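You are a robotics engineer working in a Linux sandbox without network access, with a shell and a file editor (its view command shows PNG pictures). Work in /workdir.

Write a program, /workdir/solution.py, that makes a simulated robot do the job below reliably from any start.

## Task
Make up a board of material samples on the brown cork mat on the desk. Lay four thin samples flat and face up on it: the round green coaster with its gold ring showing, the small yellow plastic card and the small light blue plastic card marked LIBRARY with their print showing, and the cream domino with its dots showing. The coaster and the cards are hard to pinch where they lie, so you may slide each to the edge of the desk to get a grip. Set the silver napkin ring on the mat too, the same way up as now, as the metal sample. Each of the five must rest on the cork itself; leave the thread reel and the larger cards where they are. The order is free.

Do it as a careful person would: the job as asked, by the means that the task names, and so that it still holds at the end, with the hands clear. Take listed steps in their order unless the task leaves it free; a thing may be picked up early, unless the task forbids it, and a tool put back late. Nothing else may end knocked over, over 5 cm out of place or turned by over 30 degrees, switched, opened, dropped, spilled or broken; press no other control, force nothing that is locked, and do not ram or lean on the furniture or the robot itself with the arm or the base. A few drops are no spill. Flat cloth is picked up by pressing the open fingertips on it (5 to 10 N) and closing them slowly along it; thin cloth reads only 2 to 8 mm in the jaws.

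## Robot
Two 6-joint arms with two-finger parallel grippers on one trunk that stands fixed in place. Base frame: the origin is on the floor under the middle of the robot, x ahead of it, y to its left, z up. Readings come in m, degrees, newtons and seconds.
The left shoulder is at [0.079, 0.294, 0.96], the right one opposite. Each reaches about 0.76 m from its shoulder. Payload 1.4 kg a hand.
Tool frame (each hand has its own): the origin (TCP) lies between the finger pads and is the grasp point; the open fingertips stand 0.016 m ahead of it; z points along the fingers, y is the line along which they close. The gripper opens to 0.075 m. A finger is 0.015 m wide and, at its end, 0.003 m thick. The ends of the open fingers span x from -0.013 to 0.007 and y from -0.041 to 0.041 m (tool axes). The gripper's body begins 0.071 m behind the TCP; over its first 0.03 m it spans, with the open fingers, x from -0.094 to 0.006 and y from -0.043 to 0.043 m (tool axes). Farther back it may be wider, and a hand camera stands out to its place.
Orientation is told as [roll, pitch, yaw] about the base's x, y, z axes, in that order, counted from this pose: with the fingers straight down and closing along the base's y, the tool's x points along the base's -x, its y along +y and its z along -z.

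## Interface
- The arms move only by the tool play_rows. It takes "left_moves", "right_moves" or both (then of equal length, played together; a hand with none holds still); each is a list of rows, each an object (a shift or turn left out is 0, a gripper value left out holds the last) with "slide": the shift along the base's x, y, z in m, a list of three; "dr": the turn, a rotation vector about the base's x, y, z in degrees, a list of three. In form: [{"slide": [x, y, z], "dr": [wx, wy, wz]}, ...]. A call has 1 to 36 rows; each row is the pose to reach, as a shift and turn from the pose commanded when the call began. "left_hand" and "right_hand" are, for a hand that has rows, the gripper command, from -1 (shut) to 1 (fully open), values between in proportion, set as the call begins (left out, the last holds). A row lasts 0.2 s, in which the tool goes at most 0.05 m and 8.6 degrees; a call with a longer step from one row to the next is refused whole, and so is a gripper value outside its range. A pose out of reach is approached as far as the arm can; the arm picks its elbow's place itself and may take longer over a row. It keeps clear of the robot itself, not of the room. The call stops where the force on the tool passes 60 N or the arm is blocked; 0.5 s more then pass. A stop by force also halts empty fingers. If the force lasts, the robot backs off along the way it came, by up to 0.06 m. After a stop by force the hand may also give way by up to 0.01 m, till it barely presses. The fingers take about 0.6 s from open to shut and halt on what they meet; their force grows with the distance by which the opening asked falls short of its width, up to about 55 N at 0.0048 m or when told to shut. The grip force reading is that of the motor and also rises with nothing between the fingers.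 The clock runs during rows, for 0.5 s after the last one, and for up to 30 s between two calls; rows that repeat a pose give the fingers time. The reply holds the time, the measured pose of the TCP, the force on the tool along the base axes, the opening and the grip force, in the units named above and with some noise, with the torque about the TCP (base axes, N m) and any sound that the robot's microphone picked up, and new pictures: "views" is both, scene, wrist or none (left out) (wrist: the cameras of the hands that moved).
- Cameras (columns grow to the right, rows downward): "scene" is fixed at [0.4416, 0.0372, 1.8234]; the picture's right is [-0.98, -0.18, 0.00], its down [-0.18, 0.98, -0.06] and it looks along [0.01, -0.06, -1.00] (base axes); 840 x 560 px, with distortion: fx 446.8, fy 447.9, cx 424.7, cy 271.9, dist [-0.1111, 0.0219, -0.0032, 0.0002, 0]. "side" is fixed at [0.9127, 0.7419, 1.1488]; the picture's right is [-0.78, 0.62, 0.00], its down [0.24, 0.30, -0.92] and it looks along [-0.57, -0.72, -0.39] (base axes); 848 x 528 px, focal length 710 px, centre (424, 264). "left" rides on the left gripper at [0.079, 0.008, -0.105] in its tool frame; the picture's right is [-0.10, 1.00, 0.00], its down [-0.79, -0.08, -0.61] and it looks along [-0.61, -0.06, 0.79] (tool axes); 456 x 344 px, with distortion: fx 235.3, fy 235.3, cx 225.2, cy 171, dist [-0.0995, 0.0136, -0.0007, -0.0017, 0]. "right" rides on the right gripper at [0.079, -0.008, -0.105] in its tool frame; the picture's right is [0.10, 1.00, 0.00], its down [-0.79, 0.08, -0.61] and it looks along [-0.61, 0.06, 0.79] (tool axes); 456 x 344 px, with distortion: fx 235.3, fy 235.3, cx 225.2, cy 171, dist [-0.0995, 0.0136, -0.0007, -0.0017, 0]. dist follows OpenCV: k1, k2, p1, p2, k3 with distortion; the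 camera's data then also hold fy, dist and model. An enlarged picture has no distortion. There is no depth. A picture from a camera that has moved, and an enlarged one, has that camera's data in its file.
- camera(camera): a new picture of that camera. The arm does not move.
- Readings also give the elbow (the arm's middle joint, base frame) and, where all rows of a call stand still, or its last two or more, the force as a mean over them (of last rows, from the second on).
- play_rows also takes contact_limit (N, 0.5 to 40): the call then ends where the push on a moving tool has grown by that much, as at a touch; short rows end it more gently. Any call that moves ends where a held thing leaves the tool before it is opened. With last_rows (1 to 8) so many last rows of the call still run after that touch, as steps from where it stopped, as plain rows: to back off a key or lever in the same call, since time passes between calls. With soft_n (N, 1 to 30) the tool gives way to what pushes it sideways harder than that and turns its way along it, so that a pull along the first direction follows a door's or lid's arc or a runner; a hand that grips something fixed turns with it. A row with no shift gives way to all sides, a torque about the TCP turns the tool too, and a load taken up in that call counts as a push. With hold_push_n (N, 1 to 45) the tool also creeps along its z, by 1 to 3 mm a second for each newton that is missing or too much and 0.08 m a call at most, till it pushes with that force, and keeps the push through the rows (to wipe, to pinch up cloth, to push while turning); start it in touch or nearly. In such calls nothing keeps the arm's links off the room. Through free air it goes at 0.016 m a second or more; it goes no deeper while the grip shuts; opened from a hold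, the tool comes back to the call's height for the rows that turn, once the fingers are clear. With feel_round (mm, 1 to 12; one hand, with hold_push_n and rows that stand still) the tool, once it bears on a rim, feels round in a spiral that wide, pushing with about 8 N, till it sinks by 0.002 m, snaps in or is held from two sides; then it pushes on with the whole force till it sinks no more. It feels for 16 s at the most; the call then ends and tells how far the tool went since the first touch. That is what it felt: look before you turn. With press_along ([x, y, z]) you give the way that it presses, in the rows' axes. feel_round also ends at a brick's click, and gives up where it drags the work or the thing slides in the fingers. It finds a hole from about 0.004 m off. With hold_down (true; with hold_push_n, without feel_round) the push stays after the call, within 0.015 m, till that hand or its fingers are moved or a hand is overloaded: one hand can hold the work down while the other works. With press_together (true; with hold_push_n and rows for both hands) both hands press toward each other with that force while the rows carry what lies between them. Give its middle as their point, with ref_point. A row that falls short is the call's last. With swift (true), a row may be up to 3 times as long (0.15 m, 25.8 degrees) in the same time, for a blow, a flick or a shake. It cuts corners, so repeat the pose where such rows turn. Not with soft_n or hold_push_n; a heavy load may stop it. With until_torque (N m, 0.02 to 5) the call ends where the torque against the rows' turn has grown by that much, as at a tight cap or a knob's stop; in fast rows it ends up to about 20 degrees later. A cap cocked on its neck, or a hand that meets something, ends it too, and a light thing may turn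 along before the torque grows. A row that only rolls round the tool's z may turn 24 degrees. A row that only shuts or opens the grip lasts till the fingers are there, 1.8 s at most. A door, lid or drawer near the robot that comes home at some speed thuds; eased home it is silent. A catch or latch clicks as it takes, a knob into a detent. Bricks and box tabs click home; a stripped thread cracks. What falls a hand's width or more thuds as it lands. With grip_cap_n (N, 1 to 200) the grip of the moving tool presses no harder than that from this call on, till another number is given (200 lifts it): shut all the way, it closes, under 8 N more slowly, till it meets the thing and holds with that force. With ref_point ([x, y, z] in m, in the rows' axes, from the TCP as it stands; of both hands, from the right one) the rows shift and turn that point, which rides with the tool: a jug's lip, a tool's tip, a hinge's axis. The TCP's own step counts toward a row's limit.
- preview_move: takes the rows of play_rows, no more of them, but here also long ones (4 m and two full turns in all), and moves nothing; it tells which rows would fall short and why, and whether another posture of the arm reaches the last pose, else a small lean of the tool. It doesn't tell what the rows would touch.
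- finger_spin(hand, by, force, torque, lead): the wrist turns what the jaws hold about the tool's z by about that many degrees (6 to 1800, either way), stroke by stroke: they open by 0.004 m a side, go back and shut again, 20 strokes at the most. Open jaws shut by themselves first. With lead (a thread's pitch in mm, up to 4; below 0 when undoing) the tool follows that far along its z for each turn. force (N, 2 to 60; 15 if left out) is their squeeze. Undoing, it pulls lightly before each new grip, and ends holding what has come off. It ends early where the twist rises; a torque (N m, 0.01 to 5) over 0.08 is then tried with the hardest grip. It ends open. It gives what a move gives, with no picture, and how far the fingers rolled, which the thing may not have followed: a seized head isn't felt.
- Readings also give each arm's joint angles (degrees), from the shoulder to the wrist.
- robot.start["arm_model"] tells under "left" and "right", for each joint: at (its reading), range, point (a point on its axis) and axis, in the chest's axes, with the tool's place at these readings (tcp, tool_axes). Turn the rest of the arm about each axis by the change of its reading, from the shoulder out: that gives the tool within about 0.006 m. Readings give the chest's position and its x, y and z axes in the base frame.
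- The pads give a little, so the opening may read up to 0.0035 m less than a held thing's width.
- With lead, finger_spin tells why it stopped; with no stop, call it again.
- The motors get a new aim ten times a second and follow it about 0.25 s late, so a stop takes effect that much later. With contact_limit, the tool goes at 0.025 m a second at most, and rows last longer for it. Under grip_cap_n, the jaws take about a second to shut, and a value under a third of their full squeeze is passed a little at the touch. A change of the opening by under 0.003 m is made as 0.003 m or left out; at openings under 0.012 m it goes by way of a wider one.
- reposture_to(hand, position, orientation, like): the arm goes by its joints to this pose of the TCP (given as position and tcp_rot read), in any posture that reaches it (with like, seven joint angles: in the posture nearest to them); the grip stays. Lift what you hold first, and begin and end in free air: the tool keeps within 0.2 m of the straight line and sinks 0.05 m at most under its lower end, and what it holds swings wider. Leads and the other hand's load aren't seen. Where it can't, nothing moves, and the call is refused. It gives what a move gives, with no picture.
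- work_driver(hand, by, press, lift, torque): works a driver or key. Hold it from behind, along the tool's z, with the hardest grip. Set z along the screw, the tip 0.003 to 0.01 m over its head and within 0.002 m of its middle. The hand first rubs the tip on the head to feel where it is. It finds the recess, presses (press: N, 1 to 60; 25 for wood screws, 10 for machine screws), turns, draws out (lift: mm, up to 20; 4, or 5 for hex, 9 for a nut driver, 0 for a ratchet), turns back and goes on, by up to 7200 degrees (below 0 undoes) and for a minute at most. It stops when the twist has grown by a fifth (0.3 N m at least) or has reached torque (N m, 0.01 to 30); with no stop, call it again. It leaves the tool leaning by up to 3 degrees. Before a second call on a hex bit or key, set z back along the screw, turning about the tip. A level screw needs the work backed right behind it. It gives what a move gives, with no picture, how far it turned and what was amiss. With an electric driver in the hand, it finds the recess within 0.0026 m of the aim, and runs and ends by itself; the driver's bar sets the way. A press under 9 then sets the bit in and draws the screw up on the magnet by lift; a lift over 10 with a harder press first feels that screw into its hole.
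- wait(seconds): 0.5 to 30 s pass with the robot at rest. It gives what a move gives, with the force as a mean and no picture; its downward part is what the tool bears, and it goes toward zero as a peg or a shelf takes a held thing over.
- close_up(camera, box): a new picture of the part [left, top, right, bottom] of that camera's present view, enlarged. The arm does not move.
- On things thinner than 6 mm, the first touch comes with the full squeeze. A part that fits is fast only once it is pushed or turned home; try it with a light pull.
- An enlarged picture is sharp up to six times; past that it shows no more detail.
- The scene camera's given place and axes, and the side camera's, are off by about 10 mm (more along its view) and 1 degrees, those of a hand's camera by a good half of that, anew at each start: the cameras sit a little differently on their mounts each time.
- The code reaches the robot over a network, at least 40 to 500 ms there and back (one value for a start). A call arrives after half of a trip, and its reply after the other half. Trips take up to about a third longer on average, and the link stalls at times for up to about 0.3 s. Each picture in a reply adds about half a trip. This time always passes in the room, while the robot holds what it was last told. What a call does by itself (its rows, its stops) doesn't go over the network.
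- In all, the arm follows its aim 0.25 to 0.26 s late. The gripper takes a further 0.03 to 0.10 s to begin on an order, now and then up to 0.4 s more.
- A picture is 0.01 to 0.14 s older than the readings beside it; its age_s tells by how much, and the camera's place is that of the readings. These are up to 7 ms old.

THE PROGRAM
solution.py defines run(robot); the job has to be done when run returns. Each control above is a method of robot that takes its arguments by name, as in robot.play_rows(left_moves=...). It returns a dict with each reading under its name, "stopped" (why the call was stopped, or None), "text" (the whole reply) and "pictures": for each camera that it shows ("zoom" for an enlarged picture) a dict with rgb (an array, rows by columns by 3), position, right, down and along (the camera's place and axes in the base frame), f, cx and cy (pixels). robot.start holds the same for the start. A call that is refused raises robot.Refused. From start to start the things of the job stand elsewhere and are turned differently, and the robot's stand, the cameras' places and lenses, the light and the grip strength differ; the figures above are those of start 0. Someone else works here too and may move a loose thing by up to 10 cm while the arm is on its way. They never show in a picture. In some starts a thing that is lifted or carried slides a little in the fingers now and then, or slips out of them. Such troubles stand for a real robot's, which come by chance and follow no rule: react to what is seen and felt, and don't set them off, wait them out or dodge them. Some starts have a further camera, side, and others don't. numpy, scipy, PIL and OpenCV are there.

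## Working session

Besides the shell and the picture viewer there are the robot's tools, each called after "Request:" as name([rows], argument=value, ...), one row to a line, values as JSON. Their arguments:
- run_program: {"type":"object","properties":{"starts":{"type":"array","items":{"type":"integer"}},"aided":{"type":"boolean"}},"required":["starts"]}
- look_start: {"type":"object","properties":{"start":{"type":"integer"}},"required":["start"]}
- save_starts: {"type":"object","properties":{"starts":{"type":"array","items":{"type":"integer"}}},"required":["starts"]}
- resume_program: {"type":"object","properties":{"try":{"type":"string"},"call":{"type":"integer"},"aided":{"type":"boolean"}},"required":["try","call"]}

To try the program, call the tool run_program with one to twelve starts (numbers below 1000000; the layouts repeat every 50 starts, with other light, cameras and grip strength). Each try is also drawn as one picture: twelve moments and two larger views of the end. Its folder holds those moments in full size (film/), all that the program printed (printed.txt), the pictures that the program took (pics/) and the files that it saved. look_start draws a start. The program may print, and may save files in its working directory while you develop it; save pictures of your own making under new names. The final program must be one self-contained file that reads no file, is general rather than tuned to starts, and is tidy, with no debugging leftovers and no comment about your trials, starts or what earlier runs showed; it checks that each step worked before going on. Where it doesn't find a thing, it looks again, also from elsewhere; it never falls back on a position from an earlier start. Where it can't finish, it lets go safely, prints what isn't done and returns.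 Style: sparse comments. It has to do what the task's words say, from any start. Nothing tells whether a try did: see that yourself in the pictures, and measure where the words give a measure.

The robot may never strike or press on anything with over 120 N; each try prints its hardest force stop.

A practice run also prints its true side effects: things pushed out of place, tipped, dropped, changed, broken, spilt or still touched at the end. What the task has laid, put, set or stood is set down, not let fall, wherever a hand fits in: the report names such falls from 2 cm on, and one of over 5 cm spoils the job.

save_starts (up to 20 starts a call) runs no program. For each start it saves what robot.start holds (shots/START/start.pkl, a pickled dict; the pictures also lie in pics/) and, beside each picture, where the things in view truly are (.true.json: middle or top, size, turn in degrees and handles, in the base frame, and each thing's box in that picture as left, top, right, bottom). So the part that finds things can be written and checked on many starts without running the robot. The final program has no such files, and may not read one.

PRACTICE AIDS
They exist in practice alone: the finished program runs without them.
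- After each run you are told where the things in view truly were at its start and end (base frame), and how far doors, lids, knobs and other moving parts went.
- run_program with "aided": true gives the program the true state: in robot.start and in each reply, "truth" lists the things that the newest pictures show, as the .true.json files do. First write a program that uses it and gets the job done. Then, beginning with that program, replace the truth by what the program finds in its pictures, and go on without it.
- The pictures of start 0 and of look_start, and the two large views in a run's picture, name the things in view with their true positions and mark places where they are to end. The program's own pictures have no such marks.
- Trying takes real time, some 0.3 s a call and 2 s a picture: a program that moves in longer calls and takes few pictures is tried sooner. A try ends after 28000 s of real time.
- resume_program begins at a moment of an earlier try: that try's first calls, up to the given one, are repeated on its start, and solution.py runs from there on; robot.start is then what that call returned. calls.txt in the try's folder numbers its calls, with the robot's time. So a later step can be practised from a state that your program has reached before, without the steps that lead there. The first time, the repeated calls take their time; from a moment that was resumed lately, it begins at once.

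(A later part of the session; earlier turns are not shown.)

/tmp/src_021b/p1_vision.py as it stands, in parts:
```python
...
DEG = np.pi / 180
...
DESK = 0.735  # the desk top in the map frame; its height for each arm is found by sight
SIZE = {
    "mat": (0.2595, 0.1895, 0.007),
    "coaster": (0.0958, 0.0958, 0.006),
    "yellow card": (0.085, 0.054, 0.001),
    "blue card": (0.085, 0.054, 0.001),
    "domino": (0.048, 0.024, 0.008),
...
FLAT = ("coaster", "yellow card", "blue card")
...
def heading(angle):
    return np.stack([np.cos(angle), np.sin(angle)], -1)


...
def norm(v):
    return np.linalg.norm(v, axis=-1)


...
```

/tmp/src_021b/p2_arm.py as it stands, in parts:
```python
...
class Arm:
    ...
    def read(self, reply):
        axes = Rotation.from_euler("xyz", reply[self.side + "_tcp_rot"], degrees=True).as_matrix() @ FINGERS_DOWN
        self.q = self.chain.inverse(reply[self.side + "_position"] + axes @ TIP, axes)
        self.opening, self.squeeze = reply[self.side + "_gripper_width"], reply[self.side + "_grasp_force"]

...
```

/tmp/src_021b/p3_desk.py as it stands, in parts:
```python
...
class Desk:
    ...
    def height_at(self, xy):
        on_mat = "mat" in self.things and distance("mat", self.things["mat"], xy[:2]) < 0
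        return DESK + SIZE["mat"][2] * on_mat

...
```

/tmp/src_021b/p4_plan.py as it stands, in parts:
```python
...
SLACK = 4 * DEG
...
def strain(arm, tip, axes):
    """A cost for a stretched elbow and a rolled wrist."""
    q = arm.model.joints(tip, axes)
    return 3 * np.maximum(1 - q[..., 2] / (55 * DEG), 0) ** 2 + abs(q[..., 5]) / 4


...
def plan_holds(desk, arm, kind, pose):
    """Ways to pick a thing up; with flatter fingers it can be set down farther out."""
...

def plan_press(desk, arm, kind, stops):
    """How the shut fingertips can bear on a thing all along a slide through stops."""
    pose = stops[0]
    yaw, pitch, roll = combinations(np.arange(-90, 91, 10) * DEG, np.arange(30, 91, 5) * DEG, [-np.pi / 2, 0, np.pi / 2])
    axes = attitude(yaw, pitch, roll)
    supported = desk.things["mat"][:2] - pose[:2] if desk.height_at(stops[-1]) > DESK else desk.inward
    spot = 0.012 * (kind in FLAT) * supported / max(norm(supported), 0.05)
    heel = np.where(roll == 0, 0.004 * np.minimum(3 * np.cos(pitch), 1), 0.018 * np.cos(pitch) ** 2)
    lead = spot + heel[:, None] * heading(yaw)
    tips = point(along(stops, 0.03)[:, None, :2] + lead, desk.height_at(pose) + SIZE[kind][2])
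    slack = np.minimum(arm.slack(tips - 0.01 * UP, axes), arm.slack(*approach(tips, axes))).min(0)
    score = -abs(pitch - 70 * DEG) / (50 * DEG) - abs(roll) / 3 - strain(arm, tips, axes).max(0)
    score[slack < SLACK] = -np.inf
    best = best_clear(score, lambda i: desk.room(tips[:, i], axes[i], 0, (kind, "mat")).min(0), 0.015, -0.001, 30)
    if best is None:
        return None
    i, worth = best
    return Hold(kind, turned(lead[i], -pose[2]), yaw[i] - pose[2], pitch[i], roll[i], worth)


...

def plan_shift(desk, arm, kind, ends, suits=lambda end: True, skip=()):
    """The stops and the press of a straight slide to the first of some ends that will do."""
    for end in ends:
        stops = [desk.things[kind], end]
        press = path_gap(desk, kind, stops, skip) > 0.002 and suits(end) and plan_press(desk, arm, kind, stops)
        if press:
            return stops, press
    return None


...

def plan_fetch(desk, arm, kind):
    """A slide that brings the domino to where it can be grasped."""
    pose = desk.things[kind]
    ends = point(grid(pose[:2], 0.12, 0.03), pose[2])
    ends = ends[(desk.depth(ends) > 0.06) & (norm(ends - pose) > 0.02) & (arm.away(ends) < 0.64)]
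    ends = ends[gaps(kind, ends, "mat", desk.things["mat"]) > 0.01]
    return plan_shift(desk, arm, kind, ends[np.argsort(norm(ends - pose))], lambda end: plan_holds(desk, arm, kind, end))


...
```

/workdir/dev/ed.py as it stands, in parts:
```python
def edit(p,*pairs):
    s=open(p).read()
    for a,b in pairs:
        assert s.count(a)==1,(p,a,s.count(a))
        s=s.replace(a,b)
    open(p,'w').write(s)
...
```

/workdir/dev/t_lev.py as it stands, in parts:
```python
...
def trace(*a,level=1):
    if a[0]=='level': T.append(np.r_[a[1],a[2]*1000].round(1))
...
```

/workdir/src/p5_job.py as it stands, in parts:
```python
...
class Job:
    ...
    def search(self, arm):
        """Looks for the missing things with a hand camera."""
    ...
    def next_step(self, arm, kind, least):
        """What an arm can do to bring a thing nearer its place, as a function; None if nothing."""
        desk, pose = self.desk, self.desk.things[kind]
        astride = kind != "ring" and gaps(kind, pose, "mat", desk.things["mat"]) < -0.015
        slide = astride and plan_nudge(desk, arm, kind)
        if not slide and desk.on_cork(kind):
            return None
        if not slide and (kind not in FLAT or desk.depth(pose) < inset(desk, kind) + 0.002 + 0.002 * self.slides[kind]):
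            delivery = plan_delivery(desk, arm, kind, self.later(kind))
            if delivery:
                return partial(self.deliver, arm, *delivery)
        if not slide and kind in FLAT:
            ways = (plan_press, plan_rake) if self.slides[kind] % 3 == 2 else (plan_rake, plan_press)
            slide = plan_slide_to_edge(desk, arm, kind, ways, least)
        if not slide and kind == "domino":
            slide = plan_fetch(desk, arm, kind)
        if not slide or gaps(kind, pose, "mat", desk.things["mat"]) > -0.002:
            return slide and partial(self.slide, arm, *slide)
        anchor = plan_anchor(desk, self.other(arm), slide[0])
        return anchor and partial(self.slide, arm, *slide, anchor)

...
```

```bash
cd /workdir && grep -e CONFIG -e pressed -e slid -e RESULT -e SETBACK -e "TRUE domino" runs/024_start107/trace.txt | cut -c1-140; cat dev/peeks.py
```

```text
[1]     TRUE domino (0.724, -0.204, 0.732) 65.0 0
[30] CONFIG -90 40 -6 far 0.014 slack 28.53 room 0.0199
[36] pressed [-4.64  0.53 -1.76]
[38]     TRUE domino (0.72, -0.205, 0.732) 65.0 0
[38] slid [-6.38 -1.09 -3.23] now [-6.38 -1.09] 0.0 slip None
[40]     TRUE domino (0.719, -0.205, 0.732) 65.0 0
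[46] RESULT -90 40 -6 [-5.12 -0.82] -0.2986
[46] CONFIG -90 40 0 far 0.014 slack 28.52 room 0.0189
[52] pressed [-5.33  0.34 -1.62]
[54]     TRUE domino (0.714, -0.206, 0.732) 65.0 0
[54] slid [-5.67 -0.84 -3.  ] now [-5.67 -0.84] 0.0 slip None
[56]     TRUE domino (0.713, -0.207, 0.732) 65.0 0
[62] RESULT -90 40 0 [-5.56 -0.3 ] 0.753
[62] CONFIG 90 40 0 far 0.014 slack 32.75 room -0.0046
[62] CONFIG -90 35 6 far 0.014 slack 28.26 room 0.0189
[68]     TRUE domino (0.713, -0.207, 0.733) 65.0 1
[68] pressed [-5.14  1.12 -3.14]
[70]     TRUE domino (0.696, -0.211, 0.732) 65.0 0
[70] slid [-5.78 -0.28 -4.47] now [-5.78 -0.28] 0.0 slip None
[72]     TRUE domino (0.693, -0.211, 0.732) 66.0 0
[78] RESULT -90 35 6 [-20.21  -1.65] 0.5501
[78] CONFIG -90 35 12 far 0.014 slack 28.35 room 0.0227
[84]     TRUE domino (0.694, -0.211, 0.733) 66.0 3
[84] pressed [-7.07  0.31 -4.86]
[86]     TRUE domino (0.68, -0.214, 0.732) 66.0 0
[86] slid [-6.48  0.39 -4.6 ] now [-6.48  0.39] 0.0 slip None
[88]     TRUE domino (0.679, -0.215, 0.732) 66.0 0
[94] RESULT -90 35 12 [-15.37  -1.21] 1.01
[94] CONFIG -90 35 18 far 0.014 slack 28.41 room 0.0227
[100]     TRUE domino (0.679, -0.215, 0.733) 66.0 4
[100] pressed [-6.92  0.5  -6.78]
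[102]     TRUE domino (0.664, -0.218, 0.732) 66.0 0
[102] slid [-7.92 -0.29 -5.9 ] now [-7.92 -0.29] 0.0 slip None
[104]     TRUE domino (0.66, -0.219, 0.732) 66.0 0
[110] RESULT -90 35 18 [-18.28  -1.89] -0.6297
[110] CONFIG 90 35 6 far 0.014 slack 33.76 room 0.0189
[116]     TRUE domino (0.661, -0.219, 0.733) 66.0 5
[116] pressed [-5.61 -0.13 -4.62]
[118]     TRUE domino (0.646, -0.219, 0.732) 67.0 0
[118] slid [-6.05  0.73 -4.08] now [-6.05  0.73] 0.0 slip None
[126] RESULT 90 35 6 [-14.85   1.83] 0.6297
[126] CONFIG 90 35 12 far 0.014 slack 33.81 room 0.0227
[132]     TRUE domino (0.646, -0.22, 0.733) 67.0 5
[132] pressed [-6.56 -1.24 -5.84]
[134]     TRUE domino (0.63, -0.22, 0.732) 67.0 0
[134] slid [-7.96  0.47 -5.68] now [-7.96  0.47] 0.0 slip None
[136]     TRUE domino (0.628, -0.22, 0.732) 67.0 0
[142] RESULT 90 35 12 [-17.82   1.69] 0.0
[142] CONFIG -90 30 12 far 0.014 slack 28.46 room 0.0143
[148]     TRUE domino (0.629, -0.221, 0.735) 67.0 16
[148] pressed [-5.    0.17 -5.03]
[150]     TRUE domino (0.614, -0.222, 0.732) 69.0 0
[150] slid [-5.72  0.63 -4.09] now [-5.72  0.63] 0.0 slip None
[152]     TRUE domino (0.612, -0.223, 0.732) 69.0 0
[158] RESULT -90 30 12 [-15.49  -0.36] 1.43
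[158] CONFIG -90 30 18 far 0.0135 slack 28.54 room 0.0143
[164]     TRUE domino (0.612, -0.223, 0.733) 69.0 2
[164] pressed [-6.89  0.17 -6.06]
[166]     TRUE domino (0.598, -0.226, 0.732) 69.0 0
[166] slid [-7.14 -0.36 -5.64] now [-7.14 -0.36] 0.0 slip None
[168]     TRUE domino (0.595, -0.226, 0.732) 69.0 0
[174] RESULT -90 30 18 [-18.04  -1.18] 1.53
[174] CONFIG 0 45 -4 far 0.0135 slack 64.23 room 0.0186
[180] pressed [-3.87  0.48 -0.12]
[182]     TRUE domino (0.583, -0.228, 0.732) 69.0 0
[182] slid [-4.89  0.63  0.11] now [-4.89  0.63] 0.0 slip None
[184]     TRUE domino (0.582, -0.228, 0.732) 70.0 0
[190] RESULT 0 45 -4 [-13.1    0.41] 0.9334
[190] CONFIG 0 45 4 far 0.0135 slack 64.74 room 0.0186
[196] pressed [-3.25  0.87 -0.14]
[198]     TRUE domino (0.568, -0.23, 0.732) 70.0 0
[198] slid [-2.56  1.05  0.13] now [-2.56  1.05] 0.0 slip None
[206] RESULT 0 45 4 [-13.99  -0.32] -0.9334
[206] CONFIG -90 45 -6 far 0.0135 slack 29.88 room 0.0342
[212] pressed [-5.56  1.01 -0.58]
[214]     TRUE domino (0.559, -0.231, 0.732) 70.0 0
[214] slid [-4.76  1.09 -0.69] now [-4.76  1.09] 0.0 slip None
[216]     TRUE domino (0.557, -0.232, 0.732) 70.0 0
[222] RESULT -90 45 -6 [-11.14   0.12] 0.9334
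[222] CONFIG -90 45 0 far 0.0135 slack 29.94 room 0.0342
[228] pressed [-4.74  1.02 -0.89]
[230]     TRUE domino (0.549, -0.234, 0.732) 70.0 0
[230] slid [-4.37  0.25 -0.5 ] now [-4.37  0.25] 0.0 slip None
[232]     TRUE domino (0.547, -0.234, 0.732) 70.0 0
[238] RESULT -90 45 0 [-10.28  -1.31] -1.29
[238] CONFIG -90 45 6 far 0.0135 slack 29.99 room 0.0342
[244] pressed [-4.67  1.36 -0.89]
[246]     TRUE domino (0.536, -0.236, 0.732) 70.0 0
[246] slid [-5.    1.63 -0.53] now [-5.    1.63] 0.0 slip None
[248]     TRUE domino (0.535, -0.236, 0.732) 70.0 0
[254] RESULT -90 45 6 [-12.64  -0.06] 1.58
import sys,json,glob,cv2,numpy as np,re
run,a,b=sys.argv[1],int(sys.argv[2]),int(sys.argv[3]); cols=int(sys.argv[4]) if len(sys.argv)>4 else 3
calls=[int(m) for m in re.findall(r'^\[(\d+)\] peek',open(f'runs/{run}/trace.txt').read(),re.M)]
files=[f for f in sorted(glob.glob(f'runs/{run}/pics/*_zoom.png'),key=lambda f:int(f.split('/')[-1].split('_')[0])) if cv2.imread(f).shape[:2]==(528,848)]
ims=[]
for n,f in zip(calls,files):
    if a<=n<=b:
        im=cv2.resize(cv2.imread(f),(530,330),interpolation=cv2.INTER_AREA); im=(255*(im/255.)**0.7).astype(np.uint8); cv2.putText(im,str(n),(5,25),0,0.9,(0,0,255),2); ims.append(im)
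while len(ims)%cols: ims.append(np.zeros_like(ims[0]))
cv2.imwrite('view/a.png',np.vstack([np.hstack(ims[i:i+cols]) for i in range(0,len(ims),cols)]))
```

```bash
cd /workdir && python3 - <<'EOF'
import re,glob,collections
import numpy as np
rows=collections.defaultdict(list)
for f in sorted(glob.glob('runs/0*/trace.txt')):
    if int(f[5:8])<9: continue
    t=open(f).read().split('\n')
    for i,l in enumerate(t):
        m=re.search(r'SLIDE (coaster|yellow card|blue card) (\w+) \[(.*?)\] \[(.*?)\] (\S+)(?: (\S+))?',l)
        if not m or (m[6] and float(m[6])>0): continue
        yaw,p,r=map(float,m[4].split()); st=np.array(m[3].split(),float).reshape(-1,2)
        slips=[]
        for k in t[i+1:i+60]:
            if 'survey' in k: break
            mm=re.search(r'slid .* slip (\S+)',k)
            if mm and mm[1]!='None': slips.append(float(mm[1]))
        if slips: rows[(r,p)].append(f"{m[1][0]}{max(slips):.0f}/{1000*np.linalg.norm(st[-1]-st[0]):.0f}")
for k in sorted(rows): print(k,' '.join(rows[k])[:400])
EOF
```

```text
(-90.0, 40.0) y40/50 y40/46
(0.0, 50.0) c1/20 b2/20
(0.0, 60.0) y12/20 b11/20 b10/104 c1/141
(0.0, 65.0) y3/20 c1/20 c1/107 c14/74 b2/72
(0.0, 70.0) c32/126 c28/94 c24/62 c13/46 y10/182 b3/140 c26/227 c29/241 c27/211 c25/166 c25/136 c23/105 c13/70 y3/103 b9/69 c0/91 y3/196 b2/179 b2/20 c4/70 y3/103 b7/69 c0/38 y2/90 y17/153 y2/31 b0/48 y1/65 b1/94 c1/71 y1/104 b3/65 c2/130 y2/196 b2/170 c1/72 y8/168 b13/175 b2/10 c3/36 y4/135 b3/70 c17/18 c12/8 y13/112 y3/18 b12/155 b3/33 c10/96 y0/122 b3/66 c2/107 y7/140 b0/106 b0/92 b0/87 b0/85 b0/83 b0/80 b
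(90.0, 35.0) c1/188 c15/189
(90.0, 45.0) y16/57
```

```bash
cd /workdir && python3 - <<'EOF'
exec(open('dev/ed.py').read())
edit('src/p4_plan.py',
('''def plan_press(desk, arm, kind, stops):
    """How the shut fingertips can bear on a thing all along a slide through stops."""
    pose = stops[0]
''','''def plan_press(desk, arm, kind, stops, hooked=False):
    """How the shut fingers can bear on a thing, or hook over its far edge, all along a slide through stops."""
    pose, shift = stops[0], (stops[1] - stops[0])[:2]
'''),
('''    supported = desk.things["mat"][:2] - pose[:2] if desk.height_at(stops[-1]) > DESK else desk.inward
    spot = 0.012 * (kind in FLAT) * supported / max(norm(supported), 0.05)
    heel = np.where(roll == 0, 0.004 * np.minimum(3 * np.cos(pitch), 1), 0.018 * np.cos(pitch) ** 2)
    lead = spot + heel[:, None] * heading(yaw)
''','''    if hooked:
        gripping = (roll != 0) & (pitch < 42 * DEG) & (heading(yaw) @ shift < -0.7 * norm(shift))
        edge = 0.5 / (abs(heading(yaw - pose[2])) / SIZE[kind][:2]).max(1)
        lead = (edge[:, None] + 0.01) * heading(yaw)
    else:
        gripping = (roll > 0) | (pitch > 42 * DEG)  # otherwise only the fingers' smooth backs touch
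        supported = desk.things["mat"][:2] - pose[:2] if desk.height_at(stops[-1]) > DESK else desk.inward
        spot = 0.012 * (kind in FLAT) * supported / max(norm(supported), 0.05)
        heel = np.where(roll == 0, 0.004 * np.minimum(3 * np.cos(pitch), 1), 0.018 * np.cos(pitch) ** 2)
        lead = spot + heel[:, None] * heading(yaw)
'''),
('''    score = -abs(pitch - 70 * DEG) / (50 * DEG) - abs(roll) / 3 - strain(arm, tips, axes).max(0)
    score[slack < SLACK] = -np.inf
''','''    score = -abs(pitch - 70 * DEG) / (50 * DEG) - abs(roll) / 3 - strain(arm, tips, axes).max(0)
    score[(slack < SLACK) | ~gripping] = -np.inf
'''),
('''def plan_shift(desk, arm, kind, ends, suits=lambda end: True, skip=()):
''','''def plan_shift(desk, arm, kind, ends, suits=lambda end: True, skip=(), hooked=False):
'''),
('''and suits(end) and plan_press(desk, arm, kind, stops)
''','''and suits(end) and plan_press(desk, arm, kind, stops, hooked)
'''),
('''def plan_fetch(desk, arm, kind):
''','''def plan_fetch(desk, arm, kind, hooked):
'''),
('''    return plan_shift(desk, arm, kind, ends[np.argsort(norm(ends - pose))], lambda end: plan_holds(desk, arm, kind, end))
''','''    ends = ends[np.argsort(norm(ends - pose))]
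    return plan_shift(desk, arm, kind, ends, partial(plan_holds, desk, arm, kind), hooked=hooked)
'''))
edit('src/p5_job.py',
('''            slide = plan_fetch(desk, arm, kind)
''','''            hooked = self.slides[kind] % 2 == 1
            hooked ^= HOOK_FIRST  #D
            slide = plan_fetch(desk, arm, kind, hooked) or plan_fetch(desk, arm, kind, not hooked)
'''))
EOF
echo 'HOOK_FIRST = False' >> dev/tail.py
dev/build.sh dev "HOOK_FIRST = True" && sed -n 1,60p dev/mock.py
```

```text
1915 solution.py
"""Planner-level dry run: ideal arms, truth instead of pictures."""
exec(open('dev/lib.py').read()); import time,re,json,traceback
def peek(*a): pass
def trace_reply(*a): pass
def trace_survey(*a): pass
LOG=[]
def trace(*a,level=1):
    if a[0] in('SLIDE','PINCH','GRASP'): LOG.append(a[0][0].lower().replace('s','r' if a[0]=='SLIDE' and a[-1]>0 else 's')+a[1][0].upper()+("'" if (a[2]=='left')!=(a[1] in('blue card','ring')) else ''))
    elif a[0] in('SETBACK','NO STEP','PUT DOWN'): LOG.append('<'+' '.join(map(str,a))[:60]+'>')
    elif a[0]=='travel' and level==1: LOG.append(f'<travel {a[-1]:.3f}>')
class Fake:
    Refused=type('Refused',(Exception,),{})
    def __init__(s,st): s.start=st
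    def camera(s,camera): return {'pictures':s.start['pictures']}
def layout(n):
    f=f'dev/lay{n}.pkl'
    if not os.path.exists(f):
        st=start_of(n); d=Desk(Fake(st)); v=View.of(st['pictures']['scene']); d.whole=v; d.top=from_above([v]); d.locate_edge(d.top); d.locate(d.top,SIZE)
        pickle.dump((d.things,d.inward,d.offset),open(f,'wb'))
    return pickle.load(open(f,'rb'))
import os
def dry(n,things,inward,offset,clutter,disturb=None,hook=None):
    LOG.clear(); J=Job(Fake(start_of(n))); d=J.desk; W={k:p.copy() for k,p in things.items()}; J.W=W
    d.inward,d.offset=inward,offset; d.top,d.clutter=clutter; S={'held':None}; J.S=S
    def survey(depth=0): d.things={k:p.copy() for k,p in W.items()}
    d.survey=survey; d.sight=lambda arm,sure=False:None; d.enlarged=lambda *a:None; d.follow=lambda view,kind:W[kind].copy()
    J.shift_in_hand=lambda view,arm,hold:np.zeros(3) if S['held'] else None
    globals()['follow_outlined']=lambda view,kind,guess,z,depth=None:guess
    for arm in J.arms:
        arm.registered=True; arm.idle_squeeze=40; arm.view=lambda z=None:None
        def play(path,opening=None,push=None,arm=arm):
            path=np.array(path); sl=arm.chain.slack(path).min()
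            if sl<0: LOG.append(f'<slack {sl/DEG:.0f}>')
            arm.q=arm.aim=path[-1]
            if opening is not None: arm.grip(opening)
        def grip(opening,arm=arm):
            h=S['held']; arm.opening=max(opening,h.width if h else 0); arm.squeeze=55 if h and opening<h.width else 40*(opening==0)
        arm.play,arm.grip=play,grip
    def wrap(name):
        f=getattr(J,name)
        def g(arm,*a):
            hold=[x for x in a if isinstance(x,Hold)][0]
            if disturb and name!='set_down': disturb(J,hold.kind)
            if name in('pinch','grasp'):
                if d.agrees(hold.kind,W[hold.kind]): S['held']=hold
                f(arm,*a); del W[hold.kind]
            else:
                f(arm,*a); W[hold.kind]=(a[0][-1] if name=='slide' else a[1]).copy(); S['held']=None
        setattr(J,name,g)
    for name in('slide','pinch','grasp','set_down'): wrap(name)
    if hook: hook(J)
    import io,contextlib
    with contextlib.redirect_stdout(io.StringIO()): J.work()
    return J
def from_run(run):
    im,o,a,m,w,things,inw,off,_=pickle.load(open(sorted(glob.glob(f'{run}/top*.pkl'))[0],'rb'))
    d=Desk.__new__(Desk); d.top=View(cv2.imdecode(im,1),o,a,m,white=w); d.things,d.inward,d.offset=things,inw,off; d.locate_clutter()
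    return int(run.split('start')[-1])%50,things,inw,off,(d.top,d.clutter)
def runs():
    R={int(r.split('start')[-1])%50:r for r in sorted(glob.glob('runs/*')) if glob.glob(r+'/top*.pkl') and int(r.split('start')[-1])%50<40}
```

Request:
run_program(starts=[100,150,139,189,154,157,207,158,126,176,200,208], aided=true)

```text
start 100: the program ran to its end; ended at 456 s after 233 calls; force stops 0; side effects: none; picture: runs/025_start100/film.png
truly, at the start (base frame, m): coaster middle [0.555, -0.132, 0.739], turned 90.0 degrees; cork mat middle [0.533, 0.127, 0.739], turned -84.0 degrees; expired card middle [0.526, -0.356, 0.736], turned 12.0 degrees; expired card middle [0.462, 0.38, 0.736], turned 26.0 degrees; domino middle [0.706, -0.109, 0.74], turned 115.0 degrees; napkin ring middle [0.593, 0.345, 0.75], turned 139.0 degrees; thread reel middle [0.679, -0.193, 0.758], turned -176.0 degrees; label printer print button middle [0.769, -0.137, 0.768], slid to -0.0 (shut 0.0, open 0.002); label printer clear button middle [0.765, -0.067, 0.768], slid to -0.0 (shut 0.0, open 0.002); label printer m key middle [0.796, -0.112, 0.768], slid to -0.0 (shut 0.0, open 0.002); label printer n key middle [0.795, -0.092, 0.768], slid to -0.0 (shut 0.0, open 0.002); label printer power button middle [0.76, 0.013, 0.768], slid to -0.0 (shut 0.0, open 0.002)
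truly, at the end (base frame, m): coaster middle [0.582, 0.07, 0.746], turned 127.0 degrees; cork mat middle [0.534, 0.127, 0.739], turned -84.0 degrees; expired card middle [0.509, 0.122, 0.743], turned 66.0 degrees; expired card middle [0.556, 0.206, 0.743], turned 16.0 degrees; domino middle [0.49, 0.039, 0.747], turned 127.0 degrees; napkin ring middle [0.465, 0.205, 0.757], turned 140.0 degrees
truly, parts that move: label printer print button slides from 0 (shut) to 2 (open) mm: -0 at the start, -0 to -0 on the way, -0 at the end; label printer clear button slides from 0 (shut) to 2 (open) mm: -0 at the start, -0 to -0 on the way, -0 at the end; label printer m key slides from 0 (shut) to 2 (open) mm: -0 at the start, -0 to -0 on the way, -0 at the end; label printer n key slides from 0 (shut) to 2 (open) mm: -0 at the start, -0 to -0 on the way, -0 at the end; label printer power button slides from 0 (shut) to 2 (open) mm: -0 at the start, -0 to -0 on the way, -0 at the end; battery tester test button slides from 0 (shut) to 2 (open) mm: -0 at the start, -0 to -0 on the way, -0 at the end; label printer z key slides from 0 (shut) to 2 (open) mm: -0 at the start, -0 to -0 on the way, -0 at the end; label printer x key slides from 0 (shut) to 2 (open) mm: -0 at the start, -0 to -0 on the way, -0 at the end

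start 150: the program ran to its end; ended at 571 s after 286 calls; force stops 0; side effects: none; picture: runs/025_start150/film.png
truly, at the start (base frame, m): coaster middle [0.555, -0.132, 0.739], turned 90.0 degrees; cork mat middle [0.533, 0.127, 0.739], turned -84.0 degrees; expired card middle [0.526, -0.356, 0.736], turned 12.0 degrees; expired card middle [0.462, 0.38, 0.736], turned 26.0 degrees; domino middle [0.706, -0.109, 0.74], turned 115.0 degrees; napkin ring middle [0.593, 0.345, 0.75], turned 139.0 degrees
truly, at the end (base frame, m): coaster middle [0.567, 0.066, 0.746], turned 125.0 degrees; cork mat middle [0.534, 0.13, 0.739], turned -84.0 degrees; expired card middle [0.509, 0.136, 0.743], turned 17.0 degrees; expired card middle [0.486, 0.215, 0.743], turned 5.0 degrees; domino middle [0.484, 0.038, 0.747], turned 98.0 degrees; napkin ring middle [0.571, 0.217, 0.757], turned 139.0 degrees
truly, parts that move: label printer power button slides from 0 (shut) to 2 (open) mm: -0 at the start, -0 to -0 on the way, -0 at the end; label printer clear button slides from 0 (shut) to 2 (open) mm: -0 at the start, -0 to -0 on the way, -0 at the end; label printer print button slides from 0 (shut) to 2 (open) mm: -0 at the start, -0 to -0 on the way, -0 at the end; label printer x key slides from 0 (shut) to 2 (open) mm: -0 at the start, -0 to -0 on the way, -0 at the end; label printer c key slides from 0 (shut) to 2 (open) mm: -0 at the start, -0 to -0 on the way, -0 at the end; label printer z key slides from 0 (shut) to 2 (open) mm: -0 at the start, -0 to -0 on the way, -0 at the end; label printer v key slides from 0 (shut) to 2 (open) mm: -0 at the start, -0 to -0 on the way, -0 at the end; label printer b key slides from 0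 (shut) to 2 (open) mm: -0 at the start, -0 to -0 on the way, -0 at the end
Looking again: the blue card isn't where it was.
Looking again: the ring isn't where it was.

start 139: the program ran to its end; ended at 474 s after 236 calls; force stops 0; side effects: none; picture: runs/025_start139/film.png
truly, at the start (base frame, m): coaster middle [0.522, -0.181, 0.733], turned 106.0 degrees; cork mat middle [0.559, 0.021, 0.733], turned 173.0 degrees; expired card middle [0.581, -0.292, 0.73], turned -178.0 degrees; expired card middle [0.563, 0.354, 0.73], turned -134.0 degrees; domino middle [0.717, -0.165, 0.734], turned 82.0 degrees; napkin ring middle [0.598, 0.236, 0.744], turned -125.0 degrees
truly, at the end (base frame, m): coaster middle [0.512, -0.002, 0.74], turned 114.0 degrees; cork mat middle [0.562, 0.021, 0.733], turned 173.0 degrees; expired card middle [0.649, 0.048, 0.737], turned -101.0 degrees; expired card middle [0.629, -0.043, 0.737], turned 170.0 degrees; domino middle [0.504, 0.083, 0.741], turned 171.0 degrees; napkin ring middle [0.571, 0.07, 0.751], turned -140.0 degrees
truly, parts that move: label printer power button slides from 0 (shut) to 2 (open) mm: -0 at the start, -0 to -0 on the way, -0 at the end; label printer clear button slides from 0 (shut) to 2 (open) mm: -0 at the start, -0 to -0 on the way, -0 at the end; label printer z key slides from 0 (shut) to 2 (open) mm: -0 at the start, -0 to -0 on the way, -0 at the end; label printer x key slides from 0 (shut) to 2 (open) mm: -0 at the start, -0 to -0 on the way, -0 at the end; label printer c key slides from 0 (shut) to 2 (open) mm: -0 at the start, -0 to -0 on the way, -0 at the end; label printer v key slides from 0 (shut) to 2 (open) mm: -0 at the start, -0 to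 -0 on the way, -0 at the end; label printer print button slides from 0 (shut) to 2 (open) mm: -0 at the start, -0 to -0 on the way, -0 at the end; battery tester test button slides from 0 (shut) to 2 (open) mm: -0 at the start, -0 to -0 on the way, -0 at the end

start 189: the program ran to its end; ended at 536 s after 279 calls; force stops 0; side effects: none; picture: runs/025_start189/film.png
truly, at the start (base frame, m): coaster middle [0.522, -0.181, 0.733], turned 106.0 degrees; cork mat middle [0.559, 0.021, 0.733], turned 173.0 degrees; expired card middle [0.581, -0.292, 0.73], turned -178.0 degrees; expired card middle [0.563, 0.354, 0.73], turned -134.0 degrees; domino middle [0.717, -0.165, 0.734], turned 82.0 degrees; napkin ring middle [0.598, 0.236, 0.744], turned -125.0 degrees
truly, at the end (base frame, m): coaster middle [0.51, -0.003, 0.74], turned 115.0 degrees; cork mat middle [0.558, 0.022, 0.733], turned 174.0 degrees; expired card middle [0.648, 0.049, 0.737], turned -101.0 degrees; expired card middle [0.629, -0.038, 0.737], turned 166.0 degrees; domino middle [0.5, 0.086, 0.741], turned 174.0 degrees; napkin ring middle [0.568, 0.069, 0.751], turned -140.0 degrees
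truly, parts that move: label printer power button slides from 0 (shut) to 2 (open) mm: -0 at the start, -0 to -0 on the way, -0 at the end; battery tester test button slides from 0 (shut) to 2 (open) mm: -0 at the start, -0 to -0 on the way, -0 at the end; laminator power switch turns from 0 (shut) to 20 (open) degrees: -0 at the start, -0 to -0 on the way, -0 at the end; label printer z key slides from 0 (shut) to 2 (open) mm: -0 at the start, -0 to -0 on the way, -0 at the end; label printer clear button slides from 0 (shut) to 2 (open) mm: -0 at the start, -0 to -0 on the way, -0 at the end; label printer x key slides from 0 (shut) to 2 (open) mm: -0 at the start, -0 to -0 on the way, -0 at the end; label printer c key slides from 0 (shut) to 2 (open) mm: -0 at the start, -0 to -0 on the way, -0 at the end; label printer a key slides from 0 (shut) to 2 (open) mm: -0 at the start, -0 to -0 on the way, -0 at the end
Looking again: the coaster isn't where it was.

start 154: the program ran to its end; ended at 519 s after 243 calls; force stops 0; side effects: none; picture: runs/025_start154/film.png
truly, at the start (base frame, m): coaster middle [0.526, -0.172, 0.731], turned -173.0 degrees; cork mat middle [0.581, 0.099, 0.731], turned 95.0 degrees; expired card middle [0.477, -0.352, 0.728], turned -84.0 degrees; expired card middle [0.608, 0.334, 0.728], turned 76.0 degrees; domino middle [0.682, -0.074, 0.732], turned 61.0 degrees; napkin ring middle [0.472, 0.386, 0.742], turned 153.0 degrees
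truly, at the end (base frame, m): coaster middle [0.615, 0.034, 0.738], turned -121.0 degrees; cork mat middle [0.582, 0.099, 0.731], turned 95.0 degrees; expired card middle [0.527, 0.163, 0.735], turned -84.0 degrees; expired card middle [0.607, 0.186, 0.735], turned 4.0 degrees; domino middle [0.537, 0.065, 0.739], turned 67.0 degrees; napkin ring middle [0.61, 0.121, 0.749], turned 135.0 degrees
truly, parts that move: label printer power button slides from 0 (shut) to 2 (open) mm: -0 at the start, -0 to -0 on the way, -0 at the end; label printer z key slides from 0 (shut) to 2 (open) mm: -0 at the start, -0 to -0 on the way, -0 at the end; label printer a key slides from 0 (shut) to 2 (open) mm: -0 at the start, -0 to -0 on the way, -0 at the end; label printer x key slides from 0 (shut) to 2 (open) mm: -0 at the start, -0 to -0 on the way, -0 at the end; battery tester test button slides from 0 (shut) to 2 (open) mm: -0 at the start, -0 to -0 on the way, -0 at the end; label printer clear button slides from 0 (shut) to 2 (open) mm: -0 at the start, -0 to -0 on the way, -0 at the end; label printer c key slides from 0 (shut) to 2 (open) mm: -0 at the start, -0 to -0 on the way, -0 at the end; label printer v key slides from 0 (shut) to 2 (open) mm: -0 at the start, -0 to -0 on the way, -0 at the end

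start 157: the program ran to its end; ended at 512 s after 259 calls; force stops 0; side effects: none; picture: runs/025_start157/film.png
truly, at the start (base frame, m): coaster middle [0.527, -0.173, 0.731], turned -178.0 degrees; cork mat middle [0.571, 0.004, 0.732], turned -4.0 degrees; expired card middle [0.552, -0.301, 0.729], turned 44.0 degrees; expired card middle [0.625, 0.235, 0.729], turned -166.0 degrees; domino middle [0.724, -0.204, 0.732], turned 65.0 degrees; napkin ring middle [0.588, 0.321, 0.742], turned -64.0 degrees; thread reel middle [0.685, -0.297, 0.751], turned -179.0 degrees
truly, at the end (base frame, m): coaster middle [0.642, 0.031, 0.738], turned -127.0 degrees; cork mat middle [0.571, 0.003, 0.732], turned -4.0 degrees; expired card middle [0.493, -0.025, 0.736], turned 81.0 degrees; expired card middle [0.527, 0.058, 0.736], turned 166.0 degrees; domino middle [0.547, -0.036, 0.739], turned 83.0 degrees; napkin ring middle [0.594, -0.046, 0.749], turned -95.0 degrees
truly, parts that move: label printer power button slides from 0 (shut) to 2 (open) mm: -0 at the start, -0 to -0 on the way, -0 at the end; label printer z key slides from 0 (shut) to 2 (open) mm: -0 at the start, -0 to -0 on the way, -0 at the end; label printer x key slides from 0 (shut) to 2 (open) mm: -0 at the start, -0 to -0 on the way, -0 at the end; battery tester test button slides from 0 (shut) to 2 (open) mm: -0 at the start, -0 to -0 on the way, -0 at the end; label printer a key slides from 0 (shut) to 2 (open) mm: -0 at the start, -0 to -0 on the way, -0 at the end; label printer c key slides from 0 (shut) to 2 (open) mm: -0 at the start, -0 to -0 on the way, -0 at the end; label printer s key slides from 0 (shut) to 2 (open) mm: -0 at the start,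 -0 to -0 on the way, -0 at the end; label printer clear button slides from 0 (shut) to 2 (open) mm: -0 at the start, -0 to -0 on the way, -0 at the end

start 207: the program ran to its end; ended at 542 s after 265 calls; force stops 0; side effects: none; picture: runs/025_start207/film.png
truly, at the start (base frame, m): coaster middle [0.527, -0.173, 0.731], turned -178.0 degrees; cork mat middle [0.571, 0.004, 0.732], turned -4.0 degrees; expired card middle [0.552, -0.301, 0.729], turned 44.0 degrees; expired card middle [0.625, 0.235, 0.729], turned -166.0 degrees; domino middle [0.724, -0.204, 0.732], turned 65.0 degrees; napkin ring middle [0.588, 0.321, 0.742], turned -64.0 degrees
truly, at the end (base frame, m): coaster middle [0.637, 0.029, 0.738], turned -126.0 degrees; cork mat middle [0.574, 0.003, 0.732], turned -4.0 degrees; expired card middle [0.502, -0.025, 0.736], turned 81.0 degrees; expired card middle [0.515, 0.064, 0.736], turned 174.0 degrees; domino middle [0.663, -0.057, 0.739], turned 105.0 degrees; napkin ring middle [0.577, -0.046, 0.749], turned -95.0 degrees
truly, parts that move: label printer power button slides from 0 (shut) to 2 (open) mm: -0 at the start, -0 to -0 on the way, -0 at the end; label printer z key slides from 0 (shut) to 2 (open) mm: -0 at the start, -0 to -0 on the way, -0 at the end; label printer x key slides from 0 (shut) to 2 (open) mm: -0 at the start, -0 to -0 on the way, -0 at the end; battery tester test button slides from 0 (shut) to 2 (open) mm: -0 at the start, -0 to -0 on the way, -0 at the end; label printer clear button slides from 0 (shut) to 2 (open) mm: -0 at the start, -0 to -0 on the way, -0 at the end; label printer c key slides from 0 (shut) to 2 (open) mm: -0 at the start, -0 to -0 on the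 way, -0 at the end; label printer print button slides from 0 (shut) to 2 (open) mm: -0 at the start, -0 to -0 on the way, -0 at the end; label printer v key slides from 0 (shut) to 2 (open) mm: -0 at the start, -0 to -0 on the way, -0 at the end

start 158: the program ran to its end; ended at 529 s after 243 calls; force stops 0; side effects: none; picture: runs/025_start158/film.png
truly, at the start (base frame, m): coaster middle [0.53, -0.2, 0.743], turned -52.0 degrees; cork mat middle [0.547, 0.036, 0.743], turned 90.0 degrees; expired card middle [0.521, -0.431, 0.74], turned -93.0 degrees; expired card middle [0.556, 0.264, 0.74], turned -100.0 degrees; domino middle [0.708, -0.028, 0.744], turned 104.0 degrees; napkin ring middle [0.602, 0.36, 0.754], turned 161.0 degrees
truly, at the end (base frame, m): coaster middle [0.587, -0.031, 0.75], turned -45.0 degrees; cork mat middle [0.548, 0.037, 0.743], turned 90.0 degrees; expired card middle [0.594, 0.097, 0.747], turned -87.0 degrees; expired card middle [0.511, 0.112, 0.747], turned -92.0 degrees; domino middle [0.504, -0.049, 0.751], turned 90.0 degrees; napkin ring middle [0.512, 0.027, 0.761], turned 155.0 degrees
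truly, parts that move: label printer power button slides from 0 (shut) to 2 (open) mm: -0 at the start, -0 to -0 on the way, -0 at the end; label printer z key slides from 0 (shut) to 2 (open) mm: -0 at the start, -0 to -0 on the way, -0 at the end; label printer x key slides from 0 (shut) to 2 (open) mm: -0 at the start, -0 to -0 on the way, -0 at the end; label printer clear button slides from 0 (shut) to 2 (open) mm: -0 at the start, -0 to -0 on the way, -0 at the end; label printer c key slides from 0 (shut) to 2 (open) mm: -0 at the start, -0 to -0 on the way, -0 at the end; label printer a key slides from 0 (shut) to 2 (open) mm: -0 at the start, -0 to -0 on the way, -0 at the end; label printer v key slides from 0 (shut) to 2 (open) mm: -0 at the start, -0 to -0 on the way, -0 at the end; label printer s key slides from 0 (shut) to 2 (open) mm: -0 at the start, -0 to -0 on the way, -0 at the end

start 126: the program ran to its end; ended at 470 s after 263 calls; force stops 0; side effects: none; picture: runs/025_start126/film.png
truly, at the start (base frame, m): coaster middle [0.535, -0.236, 0.746], turned -40.0 degrees; cork mat middle [0.586, 0.054, 0.747], turned -180.0 degrees; expired card middle [0.58, -0.356, 0.744], turned -28.0 degrees; expired card middle [0.664, 0.236, 0.744], turned 158.0 degrees; domino middle [0.675, -0.101, 0.747], turned 76.0 degrees; napkin ring middle [0.603, 0.405, 0.757], turned 111.0 degrees
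truly, at the end (base frame, m): coaster middle [0.54, 0.022, 0.753], turned -28.0 degrees; cork mat middle [0.586, 0.054, 0.747], turned -180.0 degrees; expired card middle [0.658, 0.002, 0.751], turned 1.0 degrees; expired card middle [0.657, 0.089, 0.751], turned 102.0 degrees; domino middle [0.492, 0.101, 0.754], turned 91.0 degrees; napkin ring middle [0.571, 0.109, 0.764], turned 112.0 degrees
truly, parts that move: label printer power button slides from 0 (shut) to 2 (open) mm: -0 at the start, -0 to -0 on the way, -0 at the end; label printer z key slides from 0 (shut) to 2 (open) mm: -0 at the start, -0 to -0 on the way, -0 at the end; label printer x key slides from 0 (shut) to 2 (open) mm: -0 at the start, -0 to -0 on the way, -0 at the end; battery tester test button slides from 0 (shut) to 2 (open) mm: -0 at the start, -0 to -0 on the way, -0 at the end; laminator power switch turns from 0 (shut) to 20 (open) degrees: -0 at the start, -0 to -0 on the way, -0 at the end; label printer clear button slides from 0 (shut) to 2 (open) mm: -0 at the start, -0 to -0 on the way, -0 at the end; label printer c key slides from 0 (shut) to 2 (open) mm: -0 at the start, -0 to -0 on the way, -0 at the end; label printer a key slides from 0 (shut) to 2 (open) mm: -0 at the start, -0 to -0 on the way, -0 at the end

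start 176: the program ran to its end; ended at 417 s after 232 calls; force stops 0; side effects: none; picture: runs/025_start176/film.png
truly, at the start (base frame, m): coaster middle [0.535, -0.236, 0.746], turned -40.0 degrees; cork mat middle [0.586, 0.054, 0.747], turned -180.0 degrees; expired card middle [0.58, -0.355, 0.744], turned -28.0 degrees; expired card middle [0.664, 0.236, 0.744], turned 158.0 degrees; domino middle [0.675, -0.101, 0.747], turned 76.0 degrees; napkin ring middle [0.602, 0.405, 0.757], turned 111.0 degrees
truly, at the end (base frame, m): coaster middle [0.521, 0.083, 0.753], turned -15.0 degrees; cork mat middle [0.586, 0.054, 0.747], turned -180.0 degrees; expired card middle [0.639, 0.102, 0.751], turned -1.0 degrees; expired card middle [0.644, 0.018, 0.751], turned 161.0 degrees; domino middle [0.566, 0.001, 0.754], turned 90.0 degrees; napkin ring middle [0.502, 0.001, 0.764], turned 78.0 degrees
truly, parts that move: label printer power button slides from 0 (shut) to 2 (open) mm: -0 at the start, -0 to -0 on the way, -0 at the end; label printer z key slides from 0 (shut) to 2 (open) mm: -0 at the start, -0 to -0 on the way, -0 at the end; label printer x key slides from 0 (shut) to 2 (open) mm: -0 at the start, -0 to -0 on the way, -0 at the end; label printer clear button slides from 0 (shut) to 2 (open) mm: -0 at the start, -0 to -0 on the way, -0 at the end; battery tester test button slides from 0 (shut) to 2 (open) mm: -0 at the start, -0 to -0 on the way, -0 at the end; laminator power switch turns from 0 (shut) to 20 (open) degrees: -0 at the start, -0 to -0 on the way, -0 at the end; label printer c key slides from 0 (shut) to 2 (open) mm: -0 at the start, -0 to -0 on the way, -0 at the end; label printer a key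 slides from 0 (shut) to 2 (open) mm: -0 at the start, -0 to -0 on the way, -0 at the end

start 200: the program ran to its end; ended at 479 s after 235 calls; force stops 0; side effects: none; picture: runs/025_start200/film.png
truly, at the start (base frame, m): coaster middle [0.555, -0.132, 0.739], turned 90.0 degrees; cork mat middle [0.533, 0.127, 0.739], turned -84.0 degrees; expired card middle [0.526, -0.356, 0.736], turned 12.0 degrees; expired card middle [0.462, 0.38, 0.736], turned 26.0 degrees; domino middle [0.706, -0.109, 0.74], turned 115.0 degrees; napkin ring middle [0.593, 0.345, 0.75], turned 139.0 degrees
truly, at the end (base frame, m): coaster middle [0.571, 0.065, 0.746], turned 132.0 degrees; cork mat middle [0.533, 0.128, 0.739], turned -84.0 degrees; expired card middle [0.51, 0.132, 0.743], turned 23.0 degrees; expired card middle [0.486, 0.207, 0.743], turned 18.0 degrees; domino middle [0.484, 0.037, 0.747], turned 97.0 degrees; napkin ring middle [0.575, 0.217, 0.757], turned 140.0 degrees
truly, parts that move: label printer power button slides from 0 (shut) to 2 (open) mm: -0 at the start, -0 to -0 on the way, -0 at the end; battery tester test button slides from 0 (shut) to 2 (open) mm: -0 at the start, -0 to -0 on the way, -0 at the end; label printer z key slides from 0 (shut) to 2 (open) mm: -0 at the start, -0 to -0 on the way, -0 at the end; label printer x key slides from 0 (shut) to 2 (open) mm: -0 at the start, -0 to -0 on the way, -0 at the end; label printer a key slides from 0 (shut) to 2 (open) mm: -0 at the start, -0 to -0 on the way, -0 at the end; label printer clear button slides from 0 (shut) to 2 (open) mm: -0 at the start, -0 to -0 on the way, -0 at the end; label printer c key slides from 0 (shut) to 2 (open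) mm: -0 at the start, -0 to -0 on the way, -0 at the end; label printer s key slides from 0 (shut) to 2 (open) mm: -0 at the start, -0 to -0 on the way, -0 at the end

start 208: the program ran to its end; ended at 515 s after 269 calls; force stops 0; side effects: none; picture: runs/025_start208/film.png
truly, at the start (base frame, m): coaster middle [0.53, -0.2, 0.743], turned -52.0 degrees; cork mat middle [0.547, 0.036, 0.743], turned 90.0 degrees; expired card middle [0.521, -0.431, 0.74], turned -93.0 degrees; expired card middle [0.556, 0.264, 0.74], turned -100.0 degrees; domino middle [0.708, -0.028, 0.744], turned 104.0 degrees; napkin ring middle [0.602, 0.36, 0.754], turned 161.0 degrees
truly, at the end (base frame, m): coaster middle [0.571, -0.028, 0.75], turned -45.0 degrees; cork mat middle [0.548, 0.038, 0.743], turned 90.0 degrees; expired card middle [0.59, 0.097, 0.747], turned -91.0 degrees; expired card middle [0.511, 0.102, 0.747], turned -90.0 degrees; domino middle [0.497, -0.048, 0.751], turned 90.0 degrees; napkin ring middle [0.499, 0.021, 0.761], turned 155.0 degrees
truly, parts that move: label printer power button slides from 0 (shut) to 2 (open) mm: -0 at the start, -0 to -0 on the way, -0 at the end; label printer clear button slides from 0 (shut) to 2 (open) mm: -0 at the start, -0 to -0 on the way, -0 at the end; label printer z key slides from 0 (shut) to 2 (open) mm: -0 at the start, -0 to -0 on the way, -0 at the end; label printer x key slides from 0 (shut) to 2 (open) mm: -0 at the start, -0 to -0 on the way, -0 at the end; battery tester test button slides from 0 (shut) to 2 (open) mm: -0 at the start, -0 to -0 on the way, -0 at the end; label printer print button slides from 0 (shut) to 2 (open) mm: -0 at the start, -0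 to -0 on the way, -0 at the end; label printer v key slides from 0 (shut) to 2 (open) mm: -0 at the start, -0 to -0 on the way, -0 at the end; label printer b key slides from 0 (shut) to 2 (open) mm: -0 at the start, -0 to -0 on the way, -0 at the end
Looking again: the blue card isn't where it was.
```

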